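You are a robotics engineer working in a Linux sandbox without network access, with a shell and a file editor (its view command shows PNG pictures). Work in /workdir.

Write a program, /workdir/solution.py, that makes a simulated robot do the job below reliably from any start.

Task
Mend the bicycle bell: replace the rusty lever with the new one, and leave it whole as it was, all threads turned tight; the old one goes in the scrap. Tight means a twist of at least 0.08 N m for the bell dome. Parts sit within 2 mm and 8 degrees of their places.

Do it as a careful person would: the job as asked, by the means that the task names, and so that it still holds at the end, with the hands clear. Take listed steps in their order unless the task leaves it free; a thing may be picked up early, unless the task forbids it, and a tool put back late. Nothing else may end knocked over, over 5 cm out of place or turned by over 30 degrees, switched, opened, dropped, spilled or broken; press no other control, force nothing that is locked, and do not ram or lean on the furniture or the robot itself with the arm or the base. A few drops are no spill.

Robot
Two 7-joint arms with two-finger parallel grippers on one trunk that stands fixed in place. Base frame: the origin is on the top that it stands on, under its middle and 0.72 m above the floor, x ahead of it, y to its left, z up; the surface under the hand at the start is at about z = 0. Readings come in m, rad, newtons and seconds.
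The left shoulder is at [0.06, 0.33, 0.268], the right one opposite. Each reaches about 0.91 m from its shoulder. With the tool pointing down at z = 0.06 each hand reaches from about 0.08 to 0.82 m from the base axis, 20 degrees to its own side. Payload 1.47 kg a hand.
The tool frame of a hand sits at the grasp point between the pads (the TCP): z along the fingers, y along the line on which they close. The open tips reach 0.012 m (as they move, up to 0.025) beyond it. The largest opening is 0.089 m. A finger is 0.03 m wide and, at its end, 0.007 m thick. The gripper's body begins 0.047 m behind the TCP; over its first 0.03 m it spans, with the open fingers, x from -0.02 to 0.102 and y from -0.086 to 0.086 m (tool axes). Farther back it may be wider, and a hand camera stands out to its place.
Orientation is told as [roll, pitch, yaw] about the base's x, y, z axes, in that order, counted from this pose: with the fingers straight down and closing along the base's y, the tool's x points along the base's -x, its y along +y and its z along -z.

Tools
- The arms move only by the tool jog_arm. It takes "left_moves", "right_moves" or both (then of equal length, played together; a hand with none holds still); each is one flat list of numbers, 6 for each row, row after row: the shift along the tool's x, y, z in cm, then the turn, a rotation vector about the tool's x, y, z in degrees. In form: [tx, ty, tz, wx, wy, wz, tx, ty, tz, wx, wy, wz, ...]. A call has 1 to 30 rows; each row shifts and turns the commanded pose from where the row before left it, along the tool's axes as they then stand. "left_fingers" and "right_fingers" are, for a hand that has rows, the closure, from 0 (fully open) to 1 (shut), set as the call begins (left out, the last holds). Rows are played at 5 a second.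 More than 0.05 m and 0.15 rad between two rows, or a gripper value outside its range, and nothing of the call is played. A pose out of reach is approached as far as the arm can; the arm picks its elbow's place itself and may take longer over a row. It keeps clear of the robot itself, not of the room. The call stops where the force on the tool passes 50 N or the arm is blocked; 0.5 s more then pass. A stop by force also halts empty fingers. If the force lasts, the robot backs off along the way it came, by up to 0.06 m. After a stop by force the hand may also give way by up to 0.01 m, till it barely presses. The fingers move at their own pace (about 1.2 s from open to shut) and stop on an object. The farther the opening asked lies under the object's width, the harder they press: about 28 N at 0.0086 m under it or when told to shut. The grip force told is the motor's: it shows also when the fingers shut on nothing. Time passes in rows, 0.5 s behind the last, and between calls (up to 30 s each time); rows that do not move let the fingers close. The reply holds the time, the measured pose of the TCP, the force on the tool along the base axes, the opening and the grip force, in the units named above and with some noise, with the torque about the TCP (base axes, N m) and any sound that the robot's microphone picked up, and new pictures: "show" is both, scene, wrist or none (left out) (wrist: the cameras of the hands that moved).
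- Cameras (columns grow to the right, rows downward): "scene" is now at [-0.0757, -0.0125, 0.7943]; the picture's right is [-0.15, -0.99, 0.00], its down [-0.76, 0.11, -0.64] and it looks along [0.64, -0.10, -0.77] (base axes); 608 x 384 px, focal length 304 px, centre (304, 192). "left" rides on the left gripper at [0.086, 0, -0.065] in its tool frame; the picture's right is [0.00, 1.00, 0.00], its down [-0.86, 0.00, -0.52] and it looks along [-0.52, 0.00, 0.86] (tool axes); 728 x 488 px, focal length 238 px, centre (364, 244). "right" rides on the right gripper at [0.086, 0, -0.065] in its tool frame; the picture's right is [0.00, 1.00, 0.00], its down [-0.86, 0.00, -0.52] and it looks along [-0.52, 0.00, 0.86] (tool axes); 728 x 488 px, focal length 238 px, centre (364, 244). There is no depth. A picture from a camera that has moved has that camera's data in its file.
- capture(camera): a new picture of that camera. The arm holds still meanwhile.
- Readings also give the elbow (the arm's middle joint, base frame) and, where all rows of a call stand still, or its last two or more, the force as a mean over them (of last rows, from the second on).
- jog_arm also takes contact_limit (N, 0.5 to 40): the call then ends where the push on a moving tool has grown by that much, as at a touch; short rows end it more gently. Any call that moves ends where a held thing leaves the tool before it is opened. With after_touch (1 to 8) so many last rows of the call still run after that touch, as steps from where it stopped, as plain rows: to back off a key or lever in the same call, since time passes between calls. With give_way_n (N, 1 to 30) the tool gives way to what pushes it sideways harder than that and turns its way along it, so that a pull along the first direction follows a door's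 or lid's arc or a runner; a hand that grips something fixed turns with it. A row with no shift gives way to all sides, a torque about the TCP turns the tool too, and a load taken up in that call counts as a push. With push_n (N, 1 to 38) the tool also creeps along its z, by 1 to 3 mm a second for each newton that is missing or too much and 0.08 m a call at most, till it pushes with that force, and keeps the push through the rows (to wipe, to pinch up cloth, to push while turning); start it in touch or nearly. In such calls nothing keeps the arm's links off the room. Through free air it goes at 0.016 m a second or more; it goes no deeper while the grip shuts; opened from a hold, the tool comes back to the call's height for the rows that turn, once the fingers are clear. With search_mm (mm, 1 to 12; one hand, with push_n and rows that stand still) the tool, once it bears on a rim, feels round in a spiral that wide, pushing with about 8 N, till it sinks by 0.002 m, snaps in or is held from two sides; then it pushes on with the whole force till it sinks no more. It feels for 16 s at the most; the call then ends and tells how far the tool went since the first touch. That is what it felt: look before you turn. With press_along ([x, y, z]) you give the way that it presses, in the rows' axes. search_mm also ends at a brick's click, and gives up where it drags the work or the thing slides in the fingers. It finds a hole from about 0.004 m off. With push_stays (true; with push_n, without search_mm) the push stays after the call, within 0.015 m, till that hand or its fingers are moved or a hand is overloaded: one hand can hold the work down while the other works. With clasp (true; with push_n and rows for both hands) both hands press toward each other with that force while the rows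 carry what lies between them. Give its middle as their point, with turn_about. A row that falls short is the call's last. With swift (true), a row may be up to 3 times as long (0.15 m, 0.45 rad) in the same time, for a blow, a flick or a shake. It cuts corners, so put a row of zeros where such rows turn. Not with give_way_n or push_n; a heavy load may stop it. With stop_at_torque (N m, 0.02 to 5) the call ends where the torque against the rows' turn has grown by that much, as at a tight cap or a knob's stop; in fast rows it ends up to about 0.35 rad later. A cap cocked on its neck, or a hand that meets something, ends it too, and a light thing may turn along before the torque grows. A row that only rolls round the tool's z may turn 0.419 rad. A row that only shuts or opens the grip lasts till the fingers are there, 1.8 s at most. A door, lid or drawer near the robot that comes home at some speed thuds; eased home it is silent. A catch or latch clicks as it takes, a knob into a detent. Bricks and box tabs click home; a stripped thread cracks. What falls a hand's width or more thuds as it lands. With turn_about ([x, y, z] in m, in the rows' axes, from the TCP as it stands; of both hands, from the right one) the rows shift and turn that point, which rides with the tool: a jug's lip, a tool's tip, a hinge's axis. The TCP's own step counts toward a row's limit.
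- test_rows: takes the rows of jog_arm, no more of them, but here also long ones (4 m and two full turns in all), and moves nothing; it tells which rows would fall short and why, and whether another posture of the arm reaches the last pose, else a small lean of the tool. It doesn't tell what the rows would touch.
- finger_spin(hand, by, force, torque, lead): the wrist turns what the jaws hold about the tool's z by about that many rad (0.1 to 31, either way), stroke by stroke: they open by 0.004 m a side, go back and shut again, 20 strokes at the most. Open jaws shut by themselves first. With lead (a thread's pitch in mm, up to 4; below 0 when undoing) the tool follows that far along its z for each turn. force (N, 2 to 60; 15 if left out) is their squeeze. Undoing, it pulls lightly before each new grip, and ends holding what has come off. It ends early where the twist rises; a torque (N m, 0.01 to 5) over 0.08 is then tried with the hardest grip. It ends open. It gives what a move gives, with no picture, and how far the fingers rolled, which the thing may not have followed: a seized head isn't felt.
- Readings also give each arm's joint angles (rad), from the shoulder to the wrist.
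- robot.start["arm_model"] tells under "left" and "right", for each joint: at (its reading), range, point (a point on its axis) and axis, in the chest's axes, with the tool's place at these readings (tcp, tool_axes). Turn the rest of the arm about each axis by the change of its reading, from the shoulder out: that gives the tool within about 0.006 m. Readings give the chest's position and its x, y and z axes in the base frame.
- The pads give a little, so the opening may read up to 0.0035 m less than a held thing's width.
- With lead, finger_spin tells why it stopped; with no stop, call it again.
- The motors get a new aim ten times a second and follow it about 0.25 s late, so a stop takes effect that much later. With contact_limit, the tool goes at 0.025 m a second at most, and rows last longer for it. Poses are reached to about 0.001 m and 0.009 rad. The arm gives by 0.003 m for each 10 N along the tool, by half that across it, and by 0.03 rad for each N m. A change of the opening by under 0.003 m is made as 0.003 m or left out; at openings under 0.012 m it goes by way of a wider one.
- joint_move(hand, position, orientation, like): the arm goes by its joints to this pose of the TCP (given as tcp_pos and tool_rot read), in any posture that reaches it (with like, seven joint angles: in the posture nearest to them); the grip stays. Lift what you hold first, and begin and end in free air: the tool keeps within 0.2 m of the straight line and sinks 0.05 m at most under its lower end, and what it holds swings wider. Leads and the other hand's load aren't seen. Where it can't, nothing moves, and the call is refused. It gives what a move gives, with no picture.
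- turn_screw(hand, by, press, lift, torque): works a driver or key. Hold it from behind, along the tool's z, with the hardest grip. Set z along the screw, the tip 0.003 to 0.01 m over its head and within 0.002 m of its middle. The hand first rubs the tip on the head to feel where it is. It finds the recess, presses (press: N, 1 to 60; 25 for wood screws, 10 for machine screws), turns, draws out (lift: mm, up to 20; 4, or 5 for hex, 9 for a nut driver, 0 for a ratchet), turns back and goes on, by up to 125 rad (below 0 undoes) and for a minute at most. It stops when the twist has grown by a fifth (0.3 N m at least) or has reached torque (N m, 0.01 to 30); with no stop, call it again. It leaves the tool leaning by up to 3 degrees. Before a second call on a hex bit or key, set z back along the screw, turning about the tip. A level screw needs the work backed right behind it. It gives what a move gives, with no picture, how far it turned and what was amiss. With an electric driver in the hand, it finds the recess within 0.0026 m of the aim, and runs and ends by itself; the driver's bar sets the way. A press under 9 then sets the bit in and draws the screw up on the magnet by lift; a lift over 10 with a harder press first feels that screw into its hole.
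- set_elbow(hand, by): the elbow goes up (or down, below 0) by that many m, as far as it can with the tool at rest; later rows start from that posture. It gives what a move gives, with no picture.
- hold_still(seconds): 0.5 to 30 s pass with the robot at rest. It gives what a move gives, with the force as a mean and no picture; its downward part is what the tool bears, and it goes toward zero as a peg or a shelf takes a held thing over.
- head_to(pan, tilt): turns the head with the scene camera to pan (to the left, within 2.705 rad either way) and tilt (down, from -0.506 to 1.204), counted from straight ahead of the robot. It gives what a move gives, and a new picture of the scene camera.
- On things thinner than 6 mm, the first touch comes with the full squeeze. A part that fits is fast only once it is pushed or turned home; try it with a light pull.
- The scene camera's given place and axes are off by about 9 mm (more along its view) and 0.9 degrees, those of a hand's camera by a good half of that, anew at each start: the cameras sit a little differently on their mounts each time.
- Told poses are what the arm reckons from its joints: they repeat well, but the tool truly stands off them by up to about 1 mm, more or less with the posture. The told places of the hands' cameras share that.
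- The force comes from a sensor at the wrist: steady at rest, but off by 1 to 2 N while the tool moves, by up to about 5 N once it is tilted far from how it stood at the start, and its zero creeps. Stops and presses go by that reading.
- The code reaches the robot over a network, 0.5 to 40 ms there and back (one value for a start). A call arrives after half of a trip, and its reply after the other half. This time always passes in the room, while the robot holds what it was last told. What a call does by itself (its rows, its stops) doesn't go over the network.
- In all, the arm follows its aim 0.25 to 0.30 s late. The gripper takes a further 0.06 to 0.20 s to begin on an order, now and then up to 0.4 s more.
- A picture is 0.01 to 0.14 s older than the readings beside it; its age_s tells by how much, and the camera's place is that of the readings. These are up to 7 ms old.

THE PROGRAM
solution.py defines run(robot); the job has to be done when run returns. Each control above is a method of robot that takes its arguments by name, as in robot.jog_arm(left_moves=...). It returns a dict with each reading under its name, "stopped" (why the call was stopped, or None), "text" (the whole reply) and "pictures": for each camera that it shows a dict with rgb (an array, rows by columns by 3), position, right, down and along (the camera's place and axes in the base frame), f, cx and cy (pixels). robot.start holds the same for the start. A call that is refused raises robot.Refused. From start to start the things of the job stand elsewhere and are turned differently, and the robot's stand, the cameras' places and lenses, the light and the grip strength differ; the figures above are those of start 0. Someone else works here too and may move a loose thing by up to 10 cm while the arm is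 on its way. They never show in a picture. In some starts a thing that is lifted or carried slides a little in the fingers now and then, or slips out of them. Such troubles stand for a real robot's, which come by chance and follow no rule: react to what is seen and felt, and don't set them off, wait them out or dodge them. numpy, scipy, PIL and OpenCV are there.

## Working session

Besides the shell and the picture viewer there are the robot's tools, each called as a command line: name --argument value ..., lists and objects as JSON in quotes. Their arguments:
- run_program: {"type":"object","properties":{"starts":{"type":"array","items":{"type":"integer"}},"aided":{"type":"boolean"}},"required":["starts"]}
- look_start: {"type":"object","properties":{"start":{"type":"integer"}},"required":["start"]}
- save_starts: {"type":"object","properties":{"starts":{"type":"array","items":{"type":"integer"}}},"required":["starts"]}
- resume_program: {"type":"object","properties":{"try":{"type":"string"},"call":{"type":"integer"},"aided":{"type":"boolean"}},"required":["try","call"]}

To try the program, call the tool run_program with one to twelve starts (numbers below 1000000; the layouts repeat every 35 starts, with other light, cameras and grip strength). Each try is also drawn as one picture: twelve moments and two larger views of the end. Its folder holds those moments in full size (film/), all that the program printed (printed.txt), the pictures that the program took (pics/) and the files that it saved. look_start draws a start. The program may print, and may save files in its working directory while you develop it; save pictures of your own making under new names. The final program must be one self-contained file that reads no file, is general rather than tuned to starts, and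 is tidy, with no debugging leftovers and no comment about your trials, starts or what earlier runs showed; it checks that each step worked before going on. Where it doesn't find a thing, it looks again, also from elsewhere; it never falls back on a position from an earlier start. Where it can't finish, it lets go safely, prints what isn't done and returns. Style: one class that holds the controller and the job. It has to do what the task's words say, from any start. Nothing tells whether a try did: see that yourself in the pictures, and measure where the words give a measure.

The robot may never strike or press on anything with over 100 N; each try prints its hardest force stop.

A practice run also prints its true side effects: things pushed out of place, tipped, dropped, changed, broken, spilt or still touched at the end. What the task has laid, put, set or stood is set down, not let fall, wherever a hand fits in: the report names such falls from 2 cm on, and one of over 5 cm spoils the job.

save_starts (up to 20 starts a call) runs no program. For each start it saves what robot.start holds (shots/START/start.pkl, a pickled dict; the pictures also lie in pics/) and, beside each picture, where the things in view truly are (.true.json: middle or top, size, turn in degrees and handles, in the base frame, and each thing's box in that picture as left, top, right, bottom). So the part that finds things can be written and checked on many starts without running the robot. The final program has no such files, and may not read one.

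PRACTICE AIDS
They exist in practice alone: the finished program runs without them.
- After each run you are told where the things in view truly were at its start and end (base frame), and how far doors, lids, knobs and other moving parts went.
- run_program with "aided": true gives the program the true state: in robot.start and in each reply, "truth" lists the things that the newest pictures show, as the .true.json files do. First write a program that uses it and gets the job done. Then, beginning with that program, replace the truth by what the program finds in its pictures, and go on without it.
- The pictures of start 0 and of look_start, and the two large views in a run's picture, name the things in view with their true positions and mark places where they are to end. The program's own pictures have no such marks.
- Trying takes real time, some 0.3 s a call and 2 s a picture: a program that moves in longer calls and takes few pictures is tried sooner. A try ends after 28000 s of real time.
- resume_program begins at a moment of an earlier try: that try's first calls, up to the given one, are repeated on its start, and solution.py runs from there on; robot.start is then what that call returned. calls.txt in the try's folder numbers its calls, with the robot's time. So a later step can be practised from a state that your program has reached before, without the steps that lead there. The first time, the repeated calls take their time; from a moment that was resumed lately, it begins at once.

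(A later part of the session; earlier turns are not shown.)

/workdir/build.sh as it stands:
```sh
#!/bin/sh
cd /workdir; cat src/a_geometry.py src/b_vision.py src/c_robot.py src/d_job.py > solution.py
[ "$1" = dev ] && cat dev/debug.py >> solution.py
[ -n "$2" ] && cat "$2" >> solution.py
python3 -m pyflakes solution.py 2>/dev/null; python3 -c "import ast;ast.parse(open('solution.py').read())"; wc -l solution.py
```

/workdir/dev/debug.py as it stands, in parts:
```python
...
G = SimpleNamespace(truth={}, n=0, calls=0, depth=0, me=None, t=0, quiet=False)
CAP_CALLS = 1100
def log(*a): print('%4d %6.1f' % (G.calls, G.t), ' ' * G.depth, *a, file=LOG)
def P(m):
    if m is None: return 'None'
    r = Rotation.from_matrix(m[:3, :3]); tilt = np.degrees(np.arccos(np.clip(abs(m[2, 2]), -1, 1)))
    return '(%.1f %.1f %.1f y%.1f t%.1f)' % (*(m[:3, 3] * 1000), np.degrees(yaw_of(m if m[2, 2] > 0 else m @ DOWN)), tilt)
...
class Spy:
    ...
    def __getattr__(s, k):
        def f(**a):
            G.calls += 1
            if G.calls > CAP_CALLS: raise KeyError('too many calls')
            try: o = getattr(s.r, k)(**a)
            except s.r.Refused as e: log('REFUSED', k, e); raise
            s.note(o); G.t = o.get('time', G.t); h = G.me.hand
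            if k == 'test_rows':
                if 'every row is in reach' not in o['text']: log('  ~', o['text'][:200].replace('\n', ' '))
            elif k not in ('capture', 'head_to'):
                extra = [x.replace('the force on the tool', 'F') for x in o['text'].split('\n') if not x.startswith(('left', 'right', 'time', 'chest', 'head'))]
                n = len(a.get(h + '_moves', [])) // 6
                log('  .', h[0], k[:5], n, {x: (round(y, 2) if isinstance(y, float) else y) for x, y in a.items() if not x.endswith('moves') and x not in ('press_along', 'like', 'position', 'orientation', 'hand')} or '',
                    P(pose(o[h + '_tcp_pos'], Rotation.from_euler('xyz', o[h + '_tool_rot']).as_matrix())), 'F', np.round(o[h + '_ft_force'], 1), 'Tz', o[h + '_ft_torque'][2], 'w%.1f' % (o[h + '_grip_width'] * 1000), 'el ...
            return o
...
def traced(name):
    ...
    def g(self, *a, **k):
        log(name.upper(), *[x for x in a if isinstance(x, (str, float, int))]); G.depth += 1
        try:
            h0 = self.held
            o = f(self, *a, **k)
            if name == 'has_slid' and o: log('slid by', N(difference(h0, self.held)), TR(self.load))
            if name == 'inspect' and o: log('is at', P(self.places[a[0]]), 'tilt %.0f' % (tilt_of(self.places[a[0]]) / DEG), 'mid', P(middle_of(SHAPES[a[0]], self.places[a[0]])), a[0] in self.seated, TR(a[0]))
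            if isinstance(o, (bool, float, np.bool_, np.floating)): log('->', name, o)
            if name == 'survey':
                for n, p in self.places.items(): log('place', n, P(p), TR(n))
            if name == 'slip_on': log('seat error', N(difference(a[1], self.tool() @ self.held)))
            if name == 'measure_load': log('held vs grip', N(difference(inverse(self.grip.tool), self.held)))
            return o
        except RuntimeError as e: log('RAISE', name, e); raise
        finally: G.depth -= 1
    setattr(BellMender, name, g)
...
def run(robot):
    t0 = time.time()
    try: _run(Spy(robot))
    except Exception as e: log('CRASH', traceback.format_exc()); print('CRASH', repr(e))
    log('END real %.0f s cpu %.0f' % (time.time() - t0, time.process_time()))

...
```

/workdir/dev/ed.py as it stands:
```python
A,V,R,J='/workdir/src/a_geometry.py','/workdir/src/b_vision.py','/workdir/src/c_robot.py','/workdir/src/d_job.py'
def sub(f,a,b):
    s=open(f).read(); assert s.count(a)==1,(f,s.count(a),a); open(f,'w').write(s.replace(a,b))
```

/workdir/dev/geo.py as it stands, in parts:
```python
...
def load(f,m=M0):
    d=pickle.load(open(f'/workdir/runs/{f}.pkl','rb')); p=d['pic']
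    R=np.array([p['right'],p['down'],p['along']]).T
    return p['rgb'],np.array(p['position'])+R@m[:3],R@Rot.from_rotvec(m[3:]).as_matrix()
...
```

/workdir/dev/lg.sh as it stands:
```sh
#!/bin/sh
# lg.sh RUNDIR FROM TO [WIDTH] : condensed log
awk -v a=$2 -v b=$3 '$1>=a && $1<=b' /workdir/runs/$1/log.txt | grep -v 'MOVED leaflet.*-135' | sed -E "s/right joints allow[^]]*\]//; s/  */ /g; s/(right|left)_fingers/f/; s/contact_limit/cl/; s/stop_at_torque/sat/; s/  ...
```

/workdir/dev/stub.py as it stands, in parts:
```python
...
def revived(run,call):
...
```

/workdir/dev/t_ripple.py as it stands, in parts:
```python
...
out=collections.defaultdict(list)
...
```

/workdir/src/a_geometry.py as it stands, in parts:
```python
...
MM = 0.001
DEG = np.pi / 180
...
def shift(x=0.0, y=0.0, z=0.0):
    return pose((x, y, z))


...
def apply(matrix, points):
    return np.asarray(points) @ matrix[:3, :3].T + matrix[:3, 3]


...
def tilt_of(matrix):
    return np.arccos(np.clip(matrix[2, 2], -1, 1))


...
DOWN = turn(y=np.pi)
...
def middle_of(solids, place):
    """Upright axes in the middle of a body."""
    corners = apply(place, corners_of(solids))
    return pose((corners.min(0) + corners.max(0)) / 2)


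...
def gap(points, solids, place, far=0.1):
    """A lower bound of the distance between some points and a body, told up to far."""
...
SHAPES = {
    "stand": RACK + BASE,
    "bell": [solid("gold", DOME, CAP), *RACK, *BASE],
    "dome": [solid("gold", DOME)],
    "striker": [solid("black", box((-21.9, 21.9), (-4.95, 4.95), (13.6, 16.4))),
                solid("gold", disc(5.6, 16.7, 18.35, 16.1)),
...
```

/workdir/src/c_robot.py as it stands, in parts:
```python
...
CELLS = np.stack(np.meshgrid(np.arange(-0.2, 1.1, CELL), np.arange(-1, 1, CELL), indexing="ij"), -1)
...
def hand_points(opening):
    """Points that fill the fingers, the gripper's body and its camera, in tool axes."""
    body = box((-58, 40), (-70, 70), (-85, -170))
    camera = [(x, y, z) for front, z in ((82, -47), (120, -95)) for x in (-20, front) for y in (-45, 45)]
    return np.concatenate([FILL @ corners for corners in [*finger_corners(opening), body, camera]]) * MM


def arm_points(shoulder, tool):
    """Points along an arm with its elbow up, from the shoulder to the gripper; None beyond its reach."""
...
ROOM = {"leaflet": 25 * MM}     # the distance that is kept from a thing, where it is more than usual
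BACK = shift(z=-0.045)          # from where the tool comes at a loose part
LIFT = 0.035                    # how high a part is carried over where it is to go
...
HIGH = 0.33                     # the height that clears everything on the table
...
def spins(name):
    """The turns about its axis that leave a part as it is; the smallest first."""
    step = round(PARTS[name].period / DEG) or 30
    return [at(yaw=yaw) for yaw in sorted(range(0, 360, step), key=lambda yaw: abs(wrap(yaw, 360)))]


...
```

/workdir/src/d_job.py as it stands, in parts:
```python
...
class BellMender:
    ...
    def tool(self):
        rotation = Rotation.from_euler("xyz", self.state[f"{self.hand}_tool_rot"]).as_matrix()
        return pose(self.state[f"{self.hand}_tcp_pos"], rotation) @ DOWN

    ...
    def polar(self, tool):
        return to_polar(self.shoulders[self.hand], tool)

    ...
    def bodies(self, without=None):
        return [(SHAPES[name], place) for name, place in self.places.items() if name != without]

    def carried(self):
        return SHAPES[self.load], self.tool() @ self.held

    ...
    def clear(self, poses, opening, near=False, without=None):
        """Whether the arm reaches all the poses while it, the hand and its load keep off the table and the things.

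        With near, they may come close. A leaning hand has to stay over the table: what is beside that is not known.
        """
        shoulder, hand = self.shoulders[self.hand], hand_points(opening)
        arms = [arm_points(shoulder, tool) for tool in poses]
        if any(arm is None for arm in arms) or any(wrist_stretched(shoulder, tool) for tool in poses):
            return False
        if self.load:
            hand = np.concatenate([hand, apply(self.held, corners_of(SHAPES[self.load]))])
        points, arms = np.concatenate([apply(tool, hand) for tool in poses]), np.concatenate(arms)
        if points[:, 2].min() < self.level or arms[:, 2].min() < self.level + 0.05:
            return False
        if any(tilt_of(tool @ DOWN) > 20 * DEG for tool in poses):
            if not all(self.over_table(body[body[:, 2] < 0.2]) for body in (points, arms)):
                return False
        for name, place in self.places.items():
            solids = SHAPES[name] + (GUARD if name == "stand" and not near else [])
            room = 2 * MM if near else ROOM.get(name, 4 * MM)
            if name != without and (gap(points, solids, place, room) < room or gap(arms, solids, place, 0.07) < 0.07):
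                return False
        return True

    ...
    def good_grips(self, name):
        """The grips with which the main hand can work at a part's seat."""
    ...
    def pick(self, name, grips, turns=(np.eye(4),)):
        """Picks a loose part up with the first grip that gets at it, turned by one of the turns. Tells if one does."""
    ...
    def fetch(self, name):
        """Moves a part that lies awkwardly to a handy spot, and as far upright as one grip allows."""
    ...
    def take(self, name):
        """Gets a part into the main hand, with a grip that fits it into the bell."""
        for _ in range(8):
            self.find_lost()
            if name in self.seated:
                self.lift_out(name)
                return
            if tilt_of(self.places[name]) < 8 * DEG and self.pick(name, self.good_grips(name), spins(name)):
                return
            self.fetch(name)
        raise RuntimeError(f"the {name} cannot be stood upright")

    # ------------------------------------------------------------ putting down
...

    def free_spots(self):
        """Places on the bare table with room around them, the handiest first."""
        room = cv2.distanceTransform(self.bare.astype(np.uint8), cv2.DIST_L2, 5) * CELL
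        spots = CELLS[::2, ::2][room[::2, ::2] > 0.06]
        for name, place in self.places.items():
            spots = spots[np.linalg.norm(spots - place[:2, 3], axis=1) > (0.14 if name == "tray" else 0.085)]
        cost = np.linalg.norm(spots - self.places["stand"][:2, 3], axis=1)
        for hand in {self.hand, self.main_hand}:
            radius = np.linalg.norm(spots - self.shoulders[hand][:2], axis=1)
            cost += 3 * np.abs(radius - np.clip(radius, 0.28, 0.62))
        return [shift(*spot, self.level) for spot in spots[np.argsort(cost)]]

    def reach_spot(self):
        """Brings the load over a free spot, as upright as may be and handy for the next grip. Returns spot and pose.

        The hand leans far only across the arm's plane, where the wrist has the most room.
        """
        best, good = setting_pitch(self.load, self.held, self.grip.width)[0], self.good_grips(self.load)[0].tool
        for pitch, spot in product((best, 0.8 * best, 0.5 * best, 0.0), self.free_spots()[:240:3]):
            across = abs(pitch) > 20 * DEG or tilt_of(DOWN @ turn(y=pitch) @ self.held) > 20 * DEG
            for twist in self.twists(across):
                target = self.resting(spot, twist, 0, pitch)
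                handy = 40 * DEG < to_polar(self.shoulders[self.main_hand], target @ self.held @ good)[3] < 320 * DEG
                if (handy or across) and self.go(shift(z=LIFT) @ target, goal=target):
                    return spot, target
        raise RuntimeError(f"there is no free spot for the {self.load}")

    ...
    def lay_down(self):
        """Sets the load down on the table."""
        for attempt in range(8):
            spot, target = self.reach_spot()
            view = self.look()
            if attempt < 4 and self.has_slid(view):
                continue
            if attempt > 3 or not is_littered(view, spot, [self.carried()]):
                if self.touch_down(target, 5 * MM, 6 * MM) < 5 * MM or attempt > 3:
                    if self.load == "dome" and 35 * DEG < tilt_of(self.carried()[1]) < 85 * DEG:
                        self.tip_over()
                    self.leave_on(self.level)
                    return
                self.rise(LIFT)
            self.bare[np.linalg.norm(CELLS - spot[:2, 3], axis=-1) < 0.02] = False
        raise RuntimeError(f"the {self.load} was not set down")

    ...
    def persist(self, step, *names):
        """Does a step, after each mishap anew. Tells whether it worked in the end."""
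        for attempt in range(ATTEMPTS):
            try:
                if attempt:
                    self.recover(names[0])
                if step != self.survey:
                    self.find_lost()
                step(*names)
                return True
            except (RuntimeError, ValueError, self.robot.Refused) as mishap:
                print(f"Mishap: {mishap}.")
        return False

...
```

```bash
cd /workdir; cat > dev/verdict.py <<'EOF'
import sys,glob,pickle,re,numpy as np
w=lambda a,p:(a+p/2)%p-p/2
for d in sorted(sum((glob.glob('/workdir/runs/%s_start*'%r) for r in sys.argv[1:]),[]),key=lambda d:(d.split('/')[-1][:3],int(d.split('start')[1]))):
    fs=sorted(glob.glob(d+'/v[0-9][0-9][0-9].pkl'))
    if not fs: continue
    first={}
    for f in fs:
        k=pickle.load(open(f,'rb'))
        for n,t in k['truth'].items(): first.setdefault(n,t)
    last=k['truth']; out=[]; bad=False
    for n,m,p in (('new lever','rusty lever',360),('double gear','double gear',360),('striker','striker',180),('bell dome','bell dome',360)):
        if n not in last or m not in first: out.append(n[:4]+' ?'); bad=True; continue
        e=np.linalg.norm(np.subtract(last[n]['centre'],first[m]['centre']))*1000; a=w(last[n]['yaw']-first[m]['yaw'],p); t=last[n]['tilt']
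        out.append('%s %.0fmm y%+.0f t%d'%(n.split()[-1][:3],e,a,t)); bad|=e>2.1 or t>4 or (abs(a)>6 and n in('new lever','striker'))
    L=open(d+'/log.txt').read().strip().split('\n')
    mis=[l[8:].strip('.\n') for l in open(d+'/printed.txt') if l.startswith(('Mishap','Not done','CRASH'))]
    s=int(d.split('start')[1])
    print(d.split('/')[-1],'L%d'%(s%35),'BAD' if bad else 'ok ',L[-1].split()[0],' | '.join(out) if bad or '-v' in sys.argv else out[1].split()[2],'; '.join(mis)[:200])
EOF
python3 dev/verdict.py 035 036 039 040 | cut -c1-220; ./build.sh dev
```

```text
035_start36 L1 ok  297 y+1 
035_start43 L8 ok  318 y+2 
035_start44 L9 ok  297 y+1 
035_start46 L11 ok  360 y+2 the new lever is not where it was
035_start48 L13 ok  282 y+1 
035_start49 L14 ok  431 y+2 the dome slipped out of the fingers; the striker has slid in the fingers; the striker has slid in the fingers; the striker has slid in the fingers
035_start50 L15 ok  328 y+3 the new lever slipped out of the fingers
035_start55 L20 ok  318 y+8 the striker has slid in the fingers
035_start56 L21 ok  287 y+2 
035_start64 L29 ok  297 y+1 
035_start68 L33 ok  300 y+6 
035_start69 L34 ok  297 y+2 
036_start37 L2 ok  283 y+6 
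036_start40 L5 ok  284 y+5 
036_start41 L6 ok  391 y+1 the dome slipped out of the fingers; the dome slipped out of the fingers
036_start42 L7 ok  331 y+4 the fingers did not get hold of the new lever
036_start47 L12 BAD 1101 lev 203mm y+48 t0 | doub ? | stri ? | dom 2mm y+7 t0 the dome slipped out of the fingers; the dome does not come off; the dome does not come off; the dome does not come off; the dome does not com
036_start51 L16 ok  279 y+3 
036_start52 L17 ok  323 y+4 the dome slipped out of the fingers
036_start53 L18 BAD 317 lev 0mm y+0 t0 | gea 0mm y+0 t0 | str 0mm y+14 t0 | dom 0mm y-28 t0 the dome does not go onto its pin
036_start54 L19 ok  282 y+6 
036_start61 L26 ok  324 y+3 the dome slipped out of the fingers
036_start62 L27 ok  353 y+3 
036_start84 L14 ok  483 y+6 the fingers did not get hold of the striker; the striker slipped out of the fingers
039_start38 L3 ok  273 y+4 
039_start39 L4 ok  308 y+0 the dome is not where it was
039_start45 L10 ok  281 y+1 
039_start47 L12 ok  369 y+168 the gear slipped out of the fingers
039_start57 L22 ok  355 y+6 the new lever does not go onto its pin; the fingers did not get hold of the new lever
039_start58 L23 ok  276 y+4 
039_start59 L24 ok  276 y+1 
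039_start60 L25 ok  283 y+3 
039_start63 L28 ok  321 y+3 the striker does not go onto its pin
039_start65 L30 ok  350 y+2 the fingers did not get hold of the new lever
039_start66 L31 ok  313 y+6 the fingers did not get hold of the new lever
039_start67 L32 ok  353 y+3 the fingers did not get hold of the new lever
040_start70 L0 BAD 381 lev 0mm y+0 t0 | gea 0mm y-51 t180 | str 0mm y+1 t0 | dom 0mm y+4 t0 the fingers did not get hold of the striker
040_start76 L6 BAD 1101 lev 234mm y-31 t0 | gea 140mm y+15 t0 | str 147mm y+2 t0 | dom 133mm y-9 t0 the fingers did not get hold of the new lever; the new lever was not found; the new lever was not found; the new lever w
040_start82 L12 ok  282 y+3 
040_start85 L15 ok  295 y+2 
040_start89 L19 ok  657 y+2 the striker slipped out of the fingers; the hand does not get the new lever to the bell; the new lever does not go onto its pin
040_start90 L20 ok  299 y+1 
040_start96 L26 ok  287 y+1 
040_start97 L27 BAD 1037 lev 272mm y+52 t0 | gea 165mm y-17 t0 | str 139mm y+6 t0 | dom 135mm y+86 t0 the fingers did not get hold of the new lever; the new lever was not found; the new lever was not found; the new lever
040_start111 L6 ok  298 y+2 
040_start117 L12 ok  281 y+2 
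040_start119 L14 ok  296 y+1 
040_start154 L14 ok  304 y+1 
1747 solution.py
```

run_program --starts '[76,97,70,132,146,167,200,201,203,204,205,206]' --aided true

```text
start 76: the program ran to its end; ended at 459 s after 297 calls; force stops 0; side effects: none; picture: runs/041_start76/film.png
truly, at the start (base frame, m): new lever middle [0.632, 0.147, 0.007], turned -18.0 degrees; bell dome middle [0.509, 0.269, 0.084], turned 45.0 degrees; rusty lever middle [0.525, 0.245, 0.073], turned 45.0 degrees; bikebell scrap top [0.686, 0.46, 0.004], turned 45.0 degrees; leaflet middle [0.368, 0.444, 0.133], turned 55.0 degrees
truly, at the end (base frame, m): new lever middle [0.524, 0.245, 0.073], turned 44.0 degrees; bell dome middle [0.509, 0.269, 0.084], turned 50.0 degrees; rusty lever middle [0.686, 0.46, 0.011], turned 70.0 degrees; bikebell scrap top [0.686, 0.46, 0.004], turned 45.0 degrees; leaflet middle [0.368, 0.444, 0.133], turned 55.0 degrees; scrap middle [0.686, 0.46, 0.012], turned 45.0 degrees
The bell is mended and the rusty lever is in the scrap.

start 97: the program ran to its end; ended at 586 s after 386 calls; force stops 0; side effects: none; picture: runs/041_start97/film.png
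truly, at the start (base frame, m): new lever middle [0.551, -0.063, 0.007], turned 119.0 degrees; bell dome middle [0.438, 0.127, 0.084], turned 45.0 degrees; rusty lever middle [0.454, 0.104, 0.073], turned 45.0 degrees; bikebell scrap top [0.615, 0.318, 0.004], turned 45.0 degrees; leaflet middle [0.212, 0.237, 0.133], turned 43.0 degrees; scrap middle [0.615, 0.318, 0.012], turned 45.0 degrees
truly, at the end (base frame, m): new lever middle [0.454, 0.103, 0.073], turned 45.0 degrees; bell dome middle [0.438, 0.127, 0.084], turned 32.0 degrees; rusty lever middle [0.615, 0.319, 0.011], turned 75.0 degrees; bikebell scrap top [0.615, 0.318, 0.004], turned 45.0 degrees; leaflet middle [0.229, 0.227, 0.133], turned 45.0 degrees; scrap middle [0.615, 0.318, 0.012], turned 45.0 degrees
Mishap: the new lever is not where it was.
The bell is mended and the rusty lever is in the scrap.

start 70: the program ran to its end; ended at 278 s after 185 calls; force stops 0; side effects: none; picture: runs/041_start70/film.png
truly, at the start (base frame, m): new lever middle [0.392, -0.171, 0.007], turned 112.0 degrees; bell dome middle [0.55, -0.07, 0.084], turned 0.0 degrees; rusty lever middle [0.544, -0.098, 0.073], turned 0.0 degrees; bikebell scrap top [0.81, -0.06, 0.004], turned 0.0 degrees; leaflet middle [0.628, 0.165, 0.133], turned 5.0 degrees
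truly, at the end (base frame, m): new lever middle [0.544, -0.098, 0.073], turned -1.0 degrees; double gear middle [0.33, 0.025, 0.007], turned 8.0 degrees; striker middle [0.64, -0.16, 0.009], turned -12.0 degrees; bell dome middle [0.541, -0.181, 0.013], turned -136.0 degrees; rusty lever middle [0.813, -0.059, 0.011], turned -11.0 degrees; bikebell scrap top [0.81, -0.06, 0.004], turned 0.0 degrees; leaflet middle [0.628, 0.165, 0.133], turned 5.0 degrees
Mishap: the gear slipped out of the fingers.
CRASH TypeError("can't multiply sequence by non-int of type 'numpy.bool'")

start 132: the program ran to its end; ended at 1581 s after 1100 calls; force stops 0; side effects: none; picture: runs/041_start132/film.png
truly, at the start (base frame, m): new lever middle [0.551, -0.063, 0.007], turned 119.0 degrees; bell dome middle [0.438, 0.127, 0.084], turned 45.0 degrees; rusty lever middle [0.454, 0.104, 0.073], turned 45.0 degrees; bikebell scrap top [0.615, 0.318, 0.004], turned 45.0 degrees; leaflet middle [0.212, 0.237, 0.133], turned 43.0 degrees; scrap middle [0.615, 0.318, 0.012], turned 45.0 degrees
truly, at the end (base frame, m): new lever middle [0.562, 0.064, 0.007], turned 143.0 degrees; double gear middle [0.379, 0.0, 0.006], turned 26.0 degrees; striker middle [0.299, 0.1, 0.009], turned 30.0 degrees; bell dome middle [0.48, 0.02, 0.013], turned 41.0 degrees; rusty lever middle [0.615, 0.319, 0.011], turned 76.0 degrees; bikebell scrap top [0.615, 0.318, 0.004], turned 45.0 degrees; leaflet middle [0.231, 0.228, 0.133], turned 44.0 degrees; leaflet middle [-0.072, 0.496, 0.133], turned -135.0 degrees
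Mishap: the new lever cannot be stood upright.
Mishap: the new lever cannot be stood upright.
CRASH KeyError('too many calls')

start 146: the program ran to its end; ended at 504 s after 329 calls; force stops 0; side effects: none; picture: runs/041_start146/film.png
truly, at the start (base frame, m): new lever middle [0.632, 0.147, 0.007], turned -18.0 degrees; bell dome middle [0.509, 0.269, 0.084], turned 45.0 degrees; rusty lever middle [0.525, 0.245, 0.073], turned 45.0 degrees; bikebell scrap top [0.686, 0.46, 0.004], turned 45.0 degrees; leaflet middle [0.368, 0.444, 0.133], turned 55.0 degrees; scrap middle [0.686, 0.46, 0.012], turned 45.0 degrees
truly, at the end (base frame, m): new lever middle [0.525, 0.244, 0.073], turned 43.0 degrees; bell dome middle [0.509, 0.269, 0.084], turned 49.0 degrees; rusty lever middle [0.686, 0.46, 0.011], turned 69.0 degrees; bikebell scrap top [0.686, 0.46, 0.004], turned 45.0 degrees; leaflet middle [0.368, 0.444, 0.133], turned 55.0 degrees; scrap middle [0.686, 0.46, 0.012], turned 45.0 degrees
Mishap: the fingers did not get hold of the dome.
The bell is mended and the rusty lever is in the scrap.

start 167: the program ran to its end; ended at 505 s after 316 calls; force stops 0; side effects: none; picture: runs/041_start167/film.png
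truly, at the start (base frame, m): new lever middle [0.551, -0.063, 0.007], turned 119.0 degrees; bell dome middle [0.438, 0.127, 0.084], turned 45.0 degrees; rusty lever middle [0.454, 0.104, 0.073], turned 45.0 degrees; bikebell scrap top [0.615, 0.318, 0.004], turned 45.0 degrees; leaflet middle [0.212, 0.237, 0.133], turned 43.0 degrees; scrap middle [0.615, 0.318, 0.012], turned 45.0 degrees
truly, at the end (base frame, m): new lever middle [0.454, 0.103, 0.073], turned 44.0 degrees; bell dome middle [0.438, 0.127, 0.084], turned 50.0 degrees; rusty lever middle [0.615, 0.318, 0.011], turned 76.0 degrees; bikebell scrap top [0.615, 0.318, 0.004], turned 45.0 degrees; leaflet middle [0.226, 0.226, 0.133], turned 46.0 degrees; scrap middle [0.615, 0.318, 0.012], turned 45.0 degrees
The bell is mended and the rusty lever is in the scrap.

start 200: the program ran to its end; ended at 503 s after 331 calls; force stops 0; side effects: none; picture: runs/041_start200/film.png
truly, at the start (base frame, m): new lever middle [0.256, -0.154, 0.007], turned 54.0 degrees; bell dome middle [0.28, -0.3, 0.084], turned -90.0 degrees; rusty lever middle [0.252, -0.294, 0.073], turned -90.0 degrees; bikebell scrap top [0.29, -0.56, 0.004], turned -90.0 degrees; leaflet middle [0.53, -0.313, 0.133], turned -111.0 degrees; scrap middle [0.29, -0.56, 0.012], turned -90.0 degrees
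truly, at the end (base frame, m): new lever middle [0.252, -0.294, 0.073], turned -90.0 degrees; bell dome middle [0.28, -0.3, 0.084], turned -85.0 degrees; rusty lever middle [0.287, -0.56, 0.011], turned -150.0 degrees; bikebell scrap top [0.29, -0.56, 0.004], turned -90.0 degrees; leaflet middle [0.53, -0.313, 0.133], turned -111.0 degrees; scrap middle [0.29, -0.56, 0.012], turned -90.0 degrees
Mishap: the gear slipped out of the fingers.
The bell is mended and the rusty lever is in the scrap.

start 201: the program ran to its end; ended at 435 s after 286 calls; force stops 0; side effects: none; picture: runs/041_start201/film.png
truly, at the start (base frame, m): new lever middle [0.588, 0.032, 0.007], turned 127.0 degrees; bell dome middle [0.45, -0.07, 0.084], turned 0.0 degrees; rusty lever middle [0.444, -0.098, 0.073], turned 0.0 degrees; bikebell scrap top [0.71, -0.06, 0.004], turned 0.0 degrees; leaflet middle [0.574, 0.243, 0.133], turned -9.0 degrees; scrap middle [0.71, -0.06, 0.012], turned 0.0 degrees
truly, at the end (base frame, m): new lever middle [0.444, -0.098, 0.073], turned 0.0 degrees; bell dome middle [0.45, -0.07, 0.084], turned 7.0 degrees; rusty lever middle [0.71, -0.06, 0.011], turned -7.0 degrees; bikebell scrap top [0.71, -0.06, 0.004], turned 0.0 degrees; scrap middle [0.71, -0.06, 0.012], turned 0.0 degrees; leaflet middle [0.35, 0.551, 0.133], turned 180.0 degrees; leaflet middle [0.574, 0.243, 0.133], turned -9.0 degrees
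The bell is mended and the rusty lever is in the scrap.

start 203: the program ran to its end; ended at 228 s after 146 calls; force stops 0; side effects: none; picture: runs/041_start203/film.png
truly, at the start (base frame, m): new lever middle [0.528, 0.041, 0.007], turned -2.0 degrees; bell dome middle [0.55, -0.07, 0.084], turned 0.0 degrees; rusty lever middle [0.544, -0.098, 0.073], turned 0.0 degrees; bikebell scrap top [0.81, -0.06, 0.004], turned 0.0 degrees; leaflet middle [0.644, 0.225, 0.133], turned 2.0 degrees
truly, at the end (base frame, m): new lever middle [0.528, 0.041, 0.007], turned -2.0 degrees; double gear middle [0.482, 0.084, 0.007], turned 41.0 degrees; striker middle [0.48, -0.16, 0.009], turned -6.0 degrees; bell dome middle [0.571, -0.174, 0.013], turned -26.0 degrees; rusty lever middle [0.544, -0.098, 0.073], turned 0.0 degrees; bikebell scrap top [0.81, -0.06, 0.004], turned 0.0 degrees; leaflet middle [0.644, 0.225, 0.133], turned 2.0 degrees
Mishap: the dome slipped out of the fingers.
Mishap: the gear slipped out of the fingers.
CRASH TypeError("can't multiply sequence by non-int of type 'numpy.bool'")

start 204: the program ran to its end; ended at 457 s after 295 calls; force stops 0; side effects: none; picture: runs/041_start204/film.png
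truly, at the start (base frame, m): new lever middle [0.155, -0.147, 0.007], turned 87.0 degrees; bell dome middle [0.28, -0.3, 0.084], turned -90.0 degrees; rusty lever middle [0.252, -0.294, 0.073], turned -90.0 degrees; bikebell scrap top [0.29, -0.56, 0.004], turned -90.0 degrees; leaflet middle [0.559, -0.38, 0.133], turned -105.0 degrees; scrap middle [0.29, -0.56, 0.012], turned -90.0 degrees
truly, at the end (base frame, m): new lever middle [0.252, -0.294, 0.073], turned -90.0 degrees; bell dome middle [0.28, -0.3, 0.084], turned -85.0 degrees; rusty lever middle [0.289, -0.559, 0.011], turned -152.0 degrees; bikebell scrap top [0.29, -0.56, 0.004], turned -90.0 degrees; leaflet middle [0.559, -0.38, 0.133], turned -105.0 degrees; scrap middle [0.29, -0.56, 0.012], turned -90.0 degrees
The bell is mended and the rusty lever is in the scrap.

start 205: the program ran to its end; ended at 454 s after 293 calls; force stops 0; side effects: none; picture: runs/041_start205/film.png
truly, at the start (base frame, m): new lever middle [0.367, -0.168, 0.007], turned 162.0 degrees; bell dome middle [0.28, -0.3, 0.084], turned -90.0 degrees; rusty lever middle [0.252, -0.294, 0.073], turned -90.0 degrees; bikebell scrap top [0.29, -0.56, 0.004], turned -90.0 degrees; scrap middle [0.29, -0.56, 0.012], turned -90.0 degrees; leaflet middle [0.558, -0.268, 0.133], turned -76.0 degrees
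truly, at the end (base frame, m): new lever middle [0.252, -0.294, 0.073], turned -90.0 degrees; bell dome middle [0.28, -0.3, 0.084], turned -87.0 degrees; rusty lever middle [0.289, -0.56, 0.011], turned -151.0 degrees; bikebell scrap top [0.29, -0.56, 0.004], turned -90.0 degrees; leaflet middle [0.558, -0.268, 0.133], turned -76.0 degrees; scrap middle [0.29, -0.56, 0.012], turned -90.0 degrees
The bell is mended and the rusty lever is in the scrap.

start 206: the program ran to its end; ended at 438 s after 282 calls; force stops 0; side effects: none; picture: runs/041_start206/film.png
truly, at the start (base frame, m): new lever middle [0.404, -0.084, 0.007], turned 21.0 degrees; bell dome middle [0.55, -0.07, 0.084], turned 0.0 degrees; rusty lever middle [0.544, -0.098, 0.073], turned 0.0 degrees; bikebell scrap top [0.81, -0.06, 0.004], turned 0.0 degrees; leaflet middle [0.685, 0.211, 0.133], turned -9.0 degrees
truly, at the end (base frame, m): new lever middle [0.544, -0.098, 0.073], turned 0.0 degrees; bell dome middle [0.55, -0.07, 0.084], turned 5.0 degrees; rusty lever middle [0.813, -0.06, 0.011], turned -10.0 degrees; bikebell scrap top [0.81, -0.06, 0.004], turned 0.0 degrees; scrap middle [0.81, -0.06, 0.012], turned 0.0 degrees; leaflet middle [0.685, 0.211, 0.133], turned -9.0 degrees
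The bell is mended and the rusty lever is in the scrap.
```

```bash
cd /workdir; python3 dev/verdict.py 041 | cut -c1-200; grep -A40 CRASH runs/041_start70/log.txt | grep -A1 "solution.py" | tail -8 | cut -c1-160; grep -n "np.bool\|\* (" src/*.py | grep -n "\] \* (" 
```

```text
041_start70 L0 BAD 185 lev 0mm y-1 t0 | gea 156mm y+16 t0 | str 143mm y-12 t0 | dom 132mm y-136 t0 the gear slipped out of the fingers; peError("can't multiply sequence by non-int of type 'numpy.bool'
041_start76 L6 ok  297 y+4 
041_start97 L27 ok  386 y+2 the new lever is not where it was
041_start132 L27 BAD 1101 lev 133mm y+98 t0 | gea 167mm y-19 t0 | str 156mm y-15 t0 | dom 135mm y-4 t0 the new lever cannot be stood upright; the new lever cannot be stood upright; yError('too many ca
041_start146 L6 ok  329 y+0 the fingers did not get hold of the dome
041_start167 L27 ok  316 y+1 
041_start200 L25 ok  331 y-49 the gear slipped out of the fingers
041_start201 L26 ok  286 y+2 
041_start203 L28 BAD 146 lev 155mm y-2 t0 | gea 0mm y+0 t0 | str 132mm y-6 t0 | dom 128mm y-26 t0 the dome slipped out of the fingers; the gear slipped out of the fingers; peError("can't multiply sequ
041_start204 L29 ok  295 y+0 
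041_start205 L30 ok  293 y+1 
041_start206 L31 ok  282 y+1 
  File "solution.py", line 994, in look_round
    if any(self.go(target, WIDEST) for target in self.lookouts(place, height, twist))]
--
  File "solution.py", line 994, in <genexpr>
    if any(self.go(target, WIDEST) for target in self.lookouts(place, height, twist))]
--
  File "solution.py", line 983, in lookouts
    for back, up in [(0, 0)] + [(0, 0.06), (0.06, 0.06), (0.12, 0.08)] * (height < HIGH):
12:src/d_job.py:195:        for back, up in [(0, 0)] + [(0, 0.06), (0.06, 0.06), (0.12, 0.08)] * (height < HIGH):
```

```bash
cd /workdir; sh dev/lg.sh 041_start132 150 330 | grep -E "RAISE|FETCH|PICK|-> pick|USE|CONFIRM|LAY_DOWN|LET_GO|MOVED|INSTALL|fit new.*share 0.[6-9]| ~ " | cut -c1-150 | awk 'NR<70'
```

```text
 150 230.7 LET_GO
 151 230.7 MOVED rusty lever [0.615, 0.318, 0.014] 76.0 3 -> [0.615, 0.319, 0.011] 76.0 0
 153 233.9 CONFIRM rusty lever
 154 233.9 INSTALL new lever
 154 233.9 PICK new lever
 154 233.9 -> pick False
 154 233.9 FETCH new lever
 154 233.9 PICK new lever
 154 233.9 -> pick False
 154 233.9 USE right
 172 259.0 PICK new lever
 175 264.9 CONFIRM new lever
 176 264.9 fit new lever v25 share 0.92 (544.3 -70.6 -0.1 y9.0 t0.0) moved [2.2 0.9 0.0 0.0 0.0 0.5] TRUE [0.551, -0.063, 0.007] y119.0 t0
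 176 264.9 fit new lever v25 share 0.93 (544.3 -70.6 -0.1 y9.0 t0.0) moved [2.2 0.9 0.0 0.0 0.0 0.5] TRUE [0.551, -0.063, 0.007] y119.0 t0
 180 270.2 -> pick True
 180 270.2 LAY_DOWN
 183 272.1 fit new lever v26 share 0.74 (554.1 56.5 36.6 y19.2 t0.8) moved [0.2 0.3 1.5 -0.1 0.6 -0.2] TRUE [0.56, 0.065, 0.043] y129.0 t0
 183 272.1 fit new lever v26 share 0.73 (554.5 56.6 36.2 y19.2 t0.5) moved [1.1 0.3 -0.2 -0.0 -6.6 -0.3] TRUE [0.56, 0.065, 0.043] y129.0 t0
 183 272.1 fit new lever v26 share 0.68 (554.7 56.6 35.3 y19.5 t4.0) moved [2.5 0.3 -3.7 0.0 -11.0 -0.0] TRUE [0.56, 0.065, 0.043] y129.0 t0
 185 277.6 LET_GO
 188 280.8 CONFIRM new lever
 189 280.8 fit new lever v27 share 0.92 (554.1 55.4 -0.1 y19.3 t0.0) moved [0.0 0.4 0.0 0.0 0.0 -0.7] TRUE [0.56, 0.064, 0.007] y130.0 t0
 189 280.8 fit new lever v27 share 0.89 (554.2 55.4 -0.1 y19.3 t0.0) moved [0.1 0.4 0.0 0.0 0.0 -0.7] TRUE [0.56, 0.064, 0.007] y130.0 t0
 189 280.8 USE left
 193 291.2 PICK new lever
 193 291.2 -> pick False
 193 291.2 FETCH new lever
 193 291.2 PICK new lever
 193 291.2 -> pick False
 193 291.2 USE right
 211 315.6 PICK new lever
 213 319.6 CONFIRM new lever
 214 319.6 fit new lever v32 share 0.87 (554.5 55.4 -0.1 y19.2 t0.0) moved [0.3 -0.0 0.0 0.0 0.0 -0.1] TRUE [0.56, 0.064, 0.007] y130.0 t0
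 214 319.6 fit new lever v32 share 0.86 (554.5 55.4 -0.1 y19.2 t0.0) moved [0.3 -0.0 0.0 0.0 0.0 -0.1] TRUE [0.56, 0.064, 0.007] y130.0 t0
 218 324.8 -> pick True
 218 324.8 LAY_DOWN
 221 325.9 fit new lever v33 share 0.72 (554.6 55.7 34.3 y19.5 t0.5) moved [0.2 0.6 0.3 0.1 0.5 -0.4] TRUE [0.56, 0.064, 0.041] y130.0 t0
 221 325.9 fit new lever v33 share 0.72 (554.9 55.8 33.9 y19.6 t0.4) moved [1.2 0.5 -1.5 0.2 -6.7 -0.4] TRUE [0.56, 0.064, 0.041] y130.0 t0
 223 330.7 LET_GO
 226 334.1 CONFIRM new lever
 227 334.1 fit new lever v34 share 0.92 (553.4 54.9 -0.1 y19.1 t0.0) moved [-0.8 0.3 0.0 0.0 0.0 -0.8] TRUE [0.559, 0.063, 0.007] y130.0 t0
 227 334.1 fit new lever v34 share 0.92 (553.4 54.9 -0.1 y19.1 t0.0) moved [-0.8 0.3 0.0 0.0 0.0 -0.8] TRUE [0.559, 0.063, 0.007] y130.0 t0
 227 334.1 USE left
 231 345.4 PICK new lever
 231 345.4 -> pick False
 231 345.4 FETCH new lever
 231 345.4 PICK new lever
 231 345.4 -> pick False
 231 345.4 USE right
 249 369.4 PICK new lever
 251 373.4 CONFIRM new lever
 252 373.4 fit new lever v39 share 0.89 (553.5 54.9 -0.1 y19.1 t0.0) moved [0.1 -0.0 0.0 0.0 0.0 -0.0] TRUE [0.559, 0.063, 0.007] y130.0 t0
 252 373.4 fit new lever v39 share 0.90 (553.4 54.9 -0.1 y19.1 t0.0) moved [0.1 0.0 0.0 0.0 0.0 -0.0] TRUE [0.559, 0.063, 0.007] y130.0 t0
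 256 378.6 -> pick True
 256 378.6 LAY_DOWN
 259 379.8 fit new lever v40 share 0.72 (554.2 54.5 35.0 y19.7 t0.5) moved [0.2 0.5 0.3 -0.0 0.0 -0.4] TRUE [0.559, 0.063, 0.042] y130.0 t1
 259 379.8 fit new lever v40 share 0.72 (554.4 54.5 34.7 y19.7 t0.5) moved [1.1 0.5 -1.4 -0.0 -7.1 -0.4] TRUE [0.559, 0.063, 0.042] y130.0 t1
 261 384.5 LET_GO
 264 387.7 CONFIRM new lever
 265 387.7 fit new lever v41 share 0.90 (553.4 56.1 -0.1 y19.0 t0.0) moved [0.1 0.4 0.0 0.0 0.0 -0.6] TRUE [0.559, 0.064, 0.007] y129.0 t0
 265 387.7 fit new lever v41 share 0.89 (553.4 56.1 -0.1 y19.0 t0.0) moved [0.1 0.4 0.0 0.0 0.0 -0.6] TRUE [0.559, 0.064, 0.007] y129.0 t0
 265 387.7 USE left
 269 399.1 PICK new lever
 269 399.1 -> pick False
 269 399.1 FETCH new lever
 269 399.1 PICK new lever
 269 399.1 -> pick False
 269 399.1 USE right
 287 423.6 PICK new lever
```

```bash
cd /workdir; grep -h "place leaflet" runs/041_start132/log.txt runs/041_start167/log.txt runs/041_start97/log.txt runs/036_start62/log.txt runs/040_start97/log.txt| cut -c1-140; ls runs/041_start132/m01[5-9]*; cat > /tmp/t5.py <<'EOF'
exec(open('/workdir/dev/stub.py').read())
m=revived('041_start132',189); m.hand='left'; n='new lever'
print({k:P(p) for k,p in m.places.items()})
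for g in m.good_grips(n):
    t=m.places[n]@g.tool
    for T in (t@BACK,t):
        a=arm_points(m.shoulders['left'],T); pts=apply(T,hand_points(g.opening))
        print(np.round(m.polar(T)[3]/DEG), {k:(round(gap(a,SHAPES[k],p,.1),3),round(gap(pts,SHAPES[k],p,.1),3)) for k,p in m.places.items() if k in('leaflet','dome','stand')}, np.argmin([gap(x[None],SHAPES['leaflet'],m.places['leaflet'],.2) for x in a]))
EOF
python3 /tmp/t5.py
```

```text
  41   70.5   place leaflet (213.0 238.9 0.1 y43.6 t0.0) TRUE [0.212, 0.237, 0.133] y43.0 t0
  41   69.8   place leaflet (212.1 237.4 -0.0 y43.7 t0.0) TRUE [0.212, 0.237, 0.133] y43.0 t0
  41   67.3   place leaflet (211.3 237.5 -0.9 y44.0 t0.0) TRUE [0.212, 0.237, 0.133] y43.0 t0
  41   64.6   place leaflet (212.3 238.0 0.4 y43.6 t0.0) TRUE [0.212, 0.237, 0.133] y43.0 t0
  41   66.3   place leaflet (211.4 237.6 -1.0 y44.0 t0.0) TRUE [0.212, 0.237, 0.133] y43.0 t0
runs/041_start132/m0154.pkl
runs/041_start132/m0161.pkl
runs/041_start132/m0165.pkl
runs/041_start132/m0168.pkl
runs/041_start132/m0172.pkl
runs/041_start132/m0176.pkl
runs/041_start132/m0183.pkl
runs/041_start132/m0189.pkl
{'stand': '(438.8 127.8 -0.1 y44.6 t0.0)', 'leaflet': '(213.0 238.9 0.1 y43.6 t0.0)', 'tray': '(615.5 318.7 -0.1 y44.6 t0.0)', 'dome': '(479.8 20.4 -0.1 y-68.9 t0.0)', 'striker': '(299.1 100.0 -0.1 y29.8 t0.0)', 'gear': '(378.9 0.5 -0.1 y-171.1 t0.0)', 'rusty lever': '(604.2 319.1 3.9 y-34.6 t0.0)', 'new lever': '(554.2 55.0 -0.1 y20.0 t0.0)'}
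47.0 {'stand': (np.float64(0.1), np.float64(0.056)), 'leaflet': (np.float64(0.066), np.float64(0.1)), 'dome': (np.float64(0.1), np.float64(0.077))} 2
47.0 {'stand': (np.float64(0.1), np.float64(0.023)), 'leaflet': (np.float64(0.061), np.float64(0.1)), 'dome': (np.float64(0.1), np.float64(0.055))} 2
47.0 {'stand': (np.float64(0.1), np.float64(0.048)), 'leaflet': (np.float64(0.069), np.float64(0.1)), 'dome': (np.float64(0.1), np.float64(0.073))} 2
47.0 {'stand': (np.float64(0.088), np.float64(0.021)), 'leaflet': (np.float64(0.063), np.float64(0.1)), 'dome': (np.float64(0.1), np.float64(0.045))} 2
46.0 {'stand': (np.float64(0.1), np.float64(0.063)), 'leaflet': (np.float64(0.062), np.float64(0.1)), 'dome': (np.float64(0.1), np.float64(0.083))} 2
47.0 {'stand': (np.float64(0.1), np.float64(0.027)), 'leaflet': (np.float64(0.058), np.float64(0.1)), 'dome': (np.float64(0.1), np.float64(0.067))} 2
227.0 {'stand': (np.float64(0.1), np.float64(0.078)), 'leaflet': (np.float64(0.066), np.float64(0.1)), 'dome': (np.float64(0.1), np.float64(0.077))} 2
227.0 {'stand': (np.float64(0.1), np.float64(0.049)), 'leaflet': (np.float64(0.061), np.float64(0.1)), 'dome': (np.float64(0.1), np.float64(0.068))} 2
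226.0 {'stand': (np.float64(0.1), np.float64(0.083)), 'leaflet': (np.float64(0.062), np.float64(0.1)), 'dome': (np.float64(0.1), np.float64(0.083))} 2
227.0 {'stand': (np.float64(0.1), np.float64(0.056)), 'leaflet': (np.float64(0.058), np.float64(0.1)), 'dome': (np.float64(0.1), np.float64(0.068))} 2
227.0 {'stand': (np.float64(0.1), np.float64(0.064)), 'leaflet': (np.float64(0.069), np.float64(0.1)), 'dome': (np.float64(0.1), np.float64(0.073))} 2
227.0 {'stand': (np.float64(0.088), np.float64(0.044)), 'leaflet': (np.float64(0.063), np.float64(0.1)), 'dome': (np.float64(0.1), np.float64(0.066))} 2
```

```bash
cd /workdir; cat > /tmp/e4.py <<'EOF'
exec(open('/workdir/dev/ed.py').read())
sub(J,'''        for back, up in [(0, 0)] + [(0, 0.06), (0.06, 0.06), (0.12, 0.08)] * (height < HIGH):
''','''        for back, up in [(0, 0), (0, 0.06), (0.06, 0.06), (0.12, 0.08)] if height < HIGH else [(0, 0)]:
''')
sub(J,'''            if name != without and (gap(points, solids, place, room) < room or gap(arms, solids, place, 0.07) < 0.07):
''','''            if name != without and (gap(points, solids, place, room) < room or gap(arms, solids, place) < ARM_ROOM):
''')
sub(R,'''BACK = shift(z=-0.045)''','''ARM_ROOM = 0.07                 # the distance that the middle line of an arm keeps from all things
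BACK = shift(z=-0.045)''')
sub(J,'''    def free_spots(self):
''','''    def is_cramped(self, spot):
        """Whether the main arm could not work over a spot, for want of reach or of room."""
        arm = arm_points(self.shoulders[self.main_hand], spot @ shift(z=0.02) @ DOWN)
        return arm is None or any(gap(arm, *body) < ARM_ROOM + 2 * MM for body in self.bodies())

    def shun(self, spot):
        self.bare[np.linalg.norm(CELLS - spot[:2, 3], axis=-1) < 0.02] = False

    def free_spots(self):
''')
sub(J,'''        return [shift(*spot, self.level) for spot in spots[np.argsort(cost)]]
''','''        return sorted((shift(*spot, self.level) for spot in spots[np.argsort(cost)[:480:3]]), key=self.is_cramped)[:80]
''')
sub(J,'''self.free_spots()[:240:3]):''','''self.free_spots()):''')
sub(J,'''            self.bare[np.linalg.norm(CELLS - spot[:2, 3], axis=-1) < 0.02] = False
        raise''','''            self.shun(spot)
        raise''')
sub(J,'''            if tilt_of(self.places[name]) < 8 * DEG and self.pick(name, self.good_grips(name), spins(name)):
                return
            self.fetch(name)
        raise RuntimeError(f"the {name} cannot be stood upright")
''','''            if tilt_of(self.places[name]) < 8 * DEG:
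                if self.pick(name, self.good_grips(name), spins(name)):
                    return
                self.shun(self.places[name])
            self.fetch(name)
        raise RuntimeError(f"the {name} cannot be got into the hand as is needed")
''')
sub(J,'''            except (RuntimeError, ValueError, self.robot.Refused) as mishap:
''','''            except Exception as mishap:
''')
s=open('/workdir/dev/debug.py').read()
s=s.replace("raise KeyError('too many calls')","raise Cap('too many calls')").replace("CAP_CALLS = 1100","CAP_CALLS = 1300\nclass Cap(BaseException): pass")
s=s.replace("    except Exception as e: log('CRASH'","    except (Exception, Cap) as e: log('CRASH'")
s=s.replace("        finally: G.depth -= 1","        except Exception as e: log('BUG', name, traceback.format_exc(limit=-2)); print('BUG', name, repr(e)); raise\n        finally: G.depth -= 1")
open('/workdir/dev/debug.py','w').write(s)
EOF
python3 /tmp/e4.py; awk 'length>120{print FILENAME": "FNR}' src/*.py; grep -n "\] \* (" src/*.py; cat > /tmp/t6.py <<'EOF'
exec(open('/workdir/dev/stub.py').read())
import time
m=revived('041_start132',183); t=time.time(); s,T=m.reach_spot(); print(m.hand,m.main_hand,P(s),P(T),time.time()-t)
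for r in ('041_start167','041_start76','041_start204','041_start206','041_start201'):
    for f in sorted(glob.glob('/workdir/runs/%s/m0*.pkl'%r)):
        m=revived(r,int(f[-8:-4]))
        if m.load and m.tool()[2,3]<.09:
            t=time.time(); sp=m.free_spots(); dt=time.time()-t; was=middle_of(SHAPES[m.load],m.carried()[1]); s,T=m.reach_spot(); print(r,m.hand,m.load,P(was),P(s),sum(map(m.is_cramped,sp)),'%.2fs'%dt)
EOF
python3 /tmp/t6.py
```

```text
right left (260.0 0.0 -0.1 y0.0 t0.0) (278.0 7.9 27.5 y40.9 t0.0) 0.10120582580566406
041_start167 left dome (480.8 19.4 46.2 y0.0 t0.0) (380.0 0.0 -0.2 y0.0 t0.0) 15 0.09s
041_start167 left dome (479.7 20.6 48.4 y0.0 t0.0) (380.0 0.0 -0.2 y0.0 t0.0) 15 0.09s
041_start167 left striker (540.8 79.8 44.5 y0.0 t0.0) (460.0 260.0 -0.2 y0.0 t0.0) 13 0.08s
041_start167 left gear (458.9 259.8 41.2 y0.0 t0.0) (460.0 260.0 -0.2 y0.0 t0.0) 16 0.07s
041_start167 right new lever (320.2 60.7 40.6 y0.0 t0.0) (320.0 60.0 -0.2 y0.0 t0.0) 13 0.06s
041_start167 left new lever (319.9 59.2 51.8 y0.0 t0.0) (320.0 60.0 -0.2 y0.0 t0.0) 13 0.06s
041_start167 left gear (459.5 258.7 51.5 y0.0 t0.0) (460.0 260.0 -0.2 y0.0 t0.0) 16 0.06s
041_start167 left striker (539.4 79.2 54.2 y0.0 t0.0) (460.0 260.0 -0.2 y0.0 t0.0) 11 0.06s
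041_start167 left dome (478.9 20.6 57.2 y0.0 t0.0) (380.0 0.0 -0.2 y0.0 t0.0) 16 0.06s
041_start76 left dome (540.1 159.8 47.4 y0.0 t0.0) (540.0 160.0 -0.1 y0.0 t0.0) 0 0.10s
041_start76 left dome (539.9 160.3 47.2 y0.0 t0.0) (540.0 160.0 -0.1 y0.0 t0.0) 0 0.10s
041_start76 left striker (639.8 260.0 43.5 y0.0 t0.0) (640.0 260.0 -0.1 y0.0 t0.0) 0 0.09s
041_start76 left gear (540.6 399.6 41.1 y0.0 t0.0) (540.0 400.0 -0.1 y0.0 t0.0) 0 0.09s
041_start76 left new lever (440.5 140.2 41.8 y0.0 t0.0) (440.0 140.0 -0.1 y0.0 t0.0) 0 0.08s
041_start76 left new lever (439.5 140.2 51.8 y0.0 t0.0) (440.0 140.0 -0.1 y0.0 t0.0) 0 0.08s
041_start76 left gear (538.8 399.2 50.1 y0.0 t0.0) (540.0 400.0 -0.1 y0.0 t0.0) 0 0.08s
041_start76 left striker (638.9 260.1 53.8 y0.0 t0.0) (620.0 240.0 -0.1 y0.0 t0.0) 0 0.08s
041_start76 left dome (539.8 160.7 57.0 y0.0 t0.0) (600.0 220.0 -0.1 y0.0 t0.0) 0 0.09s
041_start204 right dome (379.7 -299.8 47.2 y0.0 t0.0) (380.0 -300.0 -0.5 y0.0 t0.0) 0 0.11s
041_start204 right striker (380.6 -399.4 43.8 y0.0 t0.0) (380.0 -400.0 -0.5 y0.0 t0.0) 0 0.10s
041_start204 right gear (379.5 -199.3 40.4 y0.0 t0.0) (380.0 -200.0 -0.5 y0.0 t0.0) 0 0.10s
041_start204 right new lever (280.3 -139.2 42.8 y0.0 t0.0) (280.0 -140.0 -0.5 y0.0 t0.0) 0 0.09s
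041_start204 right new lever (359.3 -99.9 40.3 y0.0 t0.0) (360.0 -100.0 -0.5 y0.0 t0.0) 0 0.09s
041_start204 right new lever (355.9 -96.4 51.4 y0.0 t0.0) (360.0 -100.0 -0.5 y0.0 t0.0) 0 0.09s
041_start204 right gear (380.3 -199.9 50.6 y0.0 t0.0) (380.0 -200.0 -0.5 y0.0 t0.0) 0 0.10s
041_start204 right striker (380.3 -399.8 53.5 y0.0 t0.0) (380.0 -400.0 -0.5 y0.0 t0.0) 0 0.10s
041_start204 right dome (379.5 -299.6 57.5 y0.0 t0.0) (380.0 -300.0 -0.5 y0.0 t0.0) 0 0.11s
041_start206 right dome (540.5 40.3 46.9 y0.0 t0.0) (540.0 40.0 -0.6 y0.0 t0.0) 0 0.11s
041_start206 right striker (539.7 -179.5 42.6 y0.0 t0.0) (540.0 -180.0 -0.6 y0.0 t0.0) 0 0.10s
041_start206 right gear (640.1 -160.2 40.6 y0.0 t0.0) (640.0 -160.0 -0.6 y0.0 t0.0) 0 0.11s
041_start206 right new lever (403.2 -82.5 51.5 y0.0 t0.0) (440.0 20.0 -0.6 y0.0 t0.0) 0 0.10s
041_start206 right gear (638.8 -159.8 50.5 y0.0 t0.0) (640.0 -160.0 -0.6 y0.0 t0.0) 0 0.11s
041_start206 right striker (540.1 -179.9 53.9 y0.0 t0.0) (540.0 -180.0 -0.6 y0.0 t0.0) 0 0.10s
041_start206 right dome (540.7 39.6 57.3 y0.0 t0.0) (540.0 40.0 -0.6 y0.0 t0.0) 0 0.11s
041_start201 right dome (439.8 40.8 46.5 y0.0 t0.0) (440.0 40.0 -0.5 y0.0 t0.0) 0 0.11s
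041_start201 right dome (439.5 39.6 46.7 y0.0 t0.0) (440.0 40.0 -0.5 y0.0 t0.0) 0 0.11s
041_start201 right striker (440.2 -179.8 42.8 y0.0 t0.0) (440.0 -180.0 -0.5 y0.0 t0.0) 0 0.10s
041_start201 right gear (539.6 -159.8 39.2 y0.0 t0.0) (540.0 -160.0 -0.5 y0.0 t0.0) 0 0.10s
041_start201 right new lever (586.7 28.2 51.5 y0.0 t0.0) (340.0 -140.0 -0.5 y0.0 t0.0) 0 0.10s
041_start201 right gear (539.4 -159.9 50.7 y0.0 t0.0) (540.0 -160.0 -0.5 y0.0 t0.0) 0 0.10s
041_start201 right striker (439.7 -180.8 54.1 y0.0 t0.0) (440.0 -180.0 -0.5 y0.0 t0.0) 0 0.10s
041_start201 right dome (440.9 38.9 57.3 y0.0 t0.0) (440.0 40.0 -0.5 y0.0 t0.0) 0 0.11s
```

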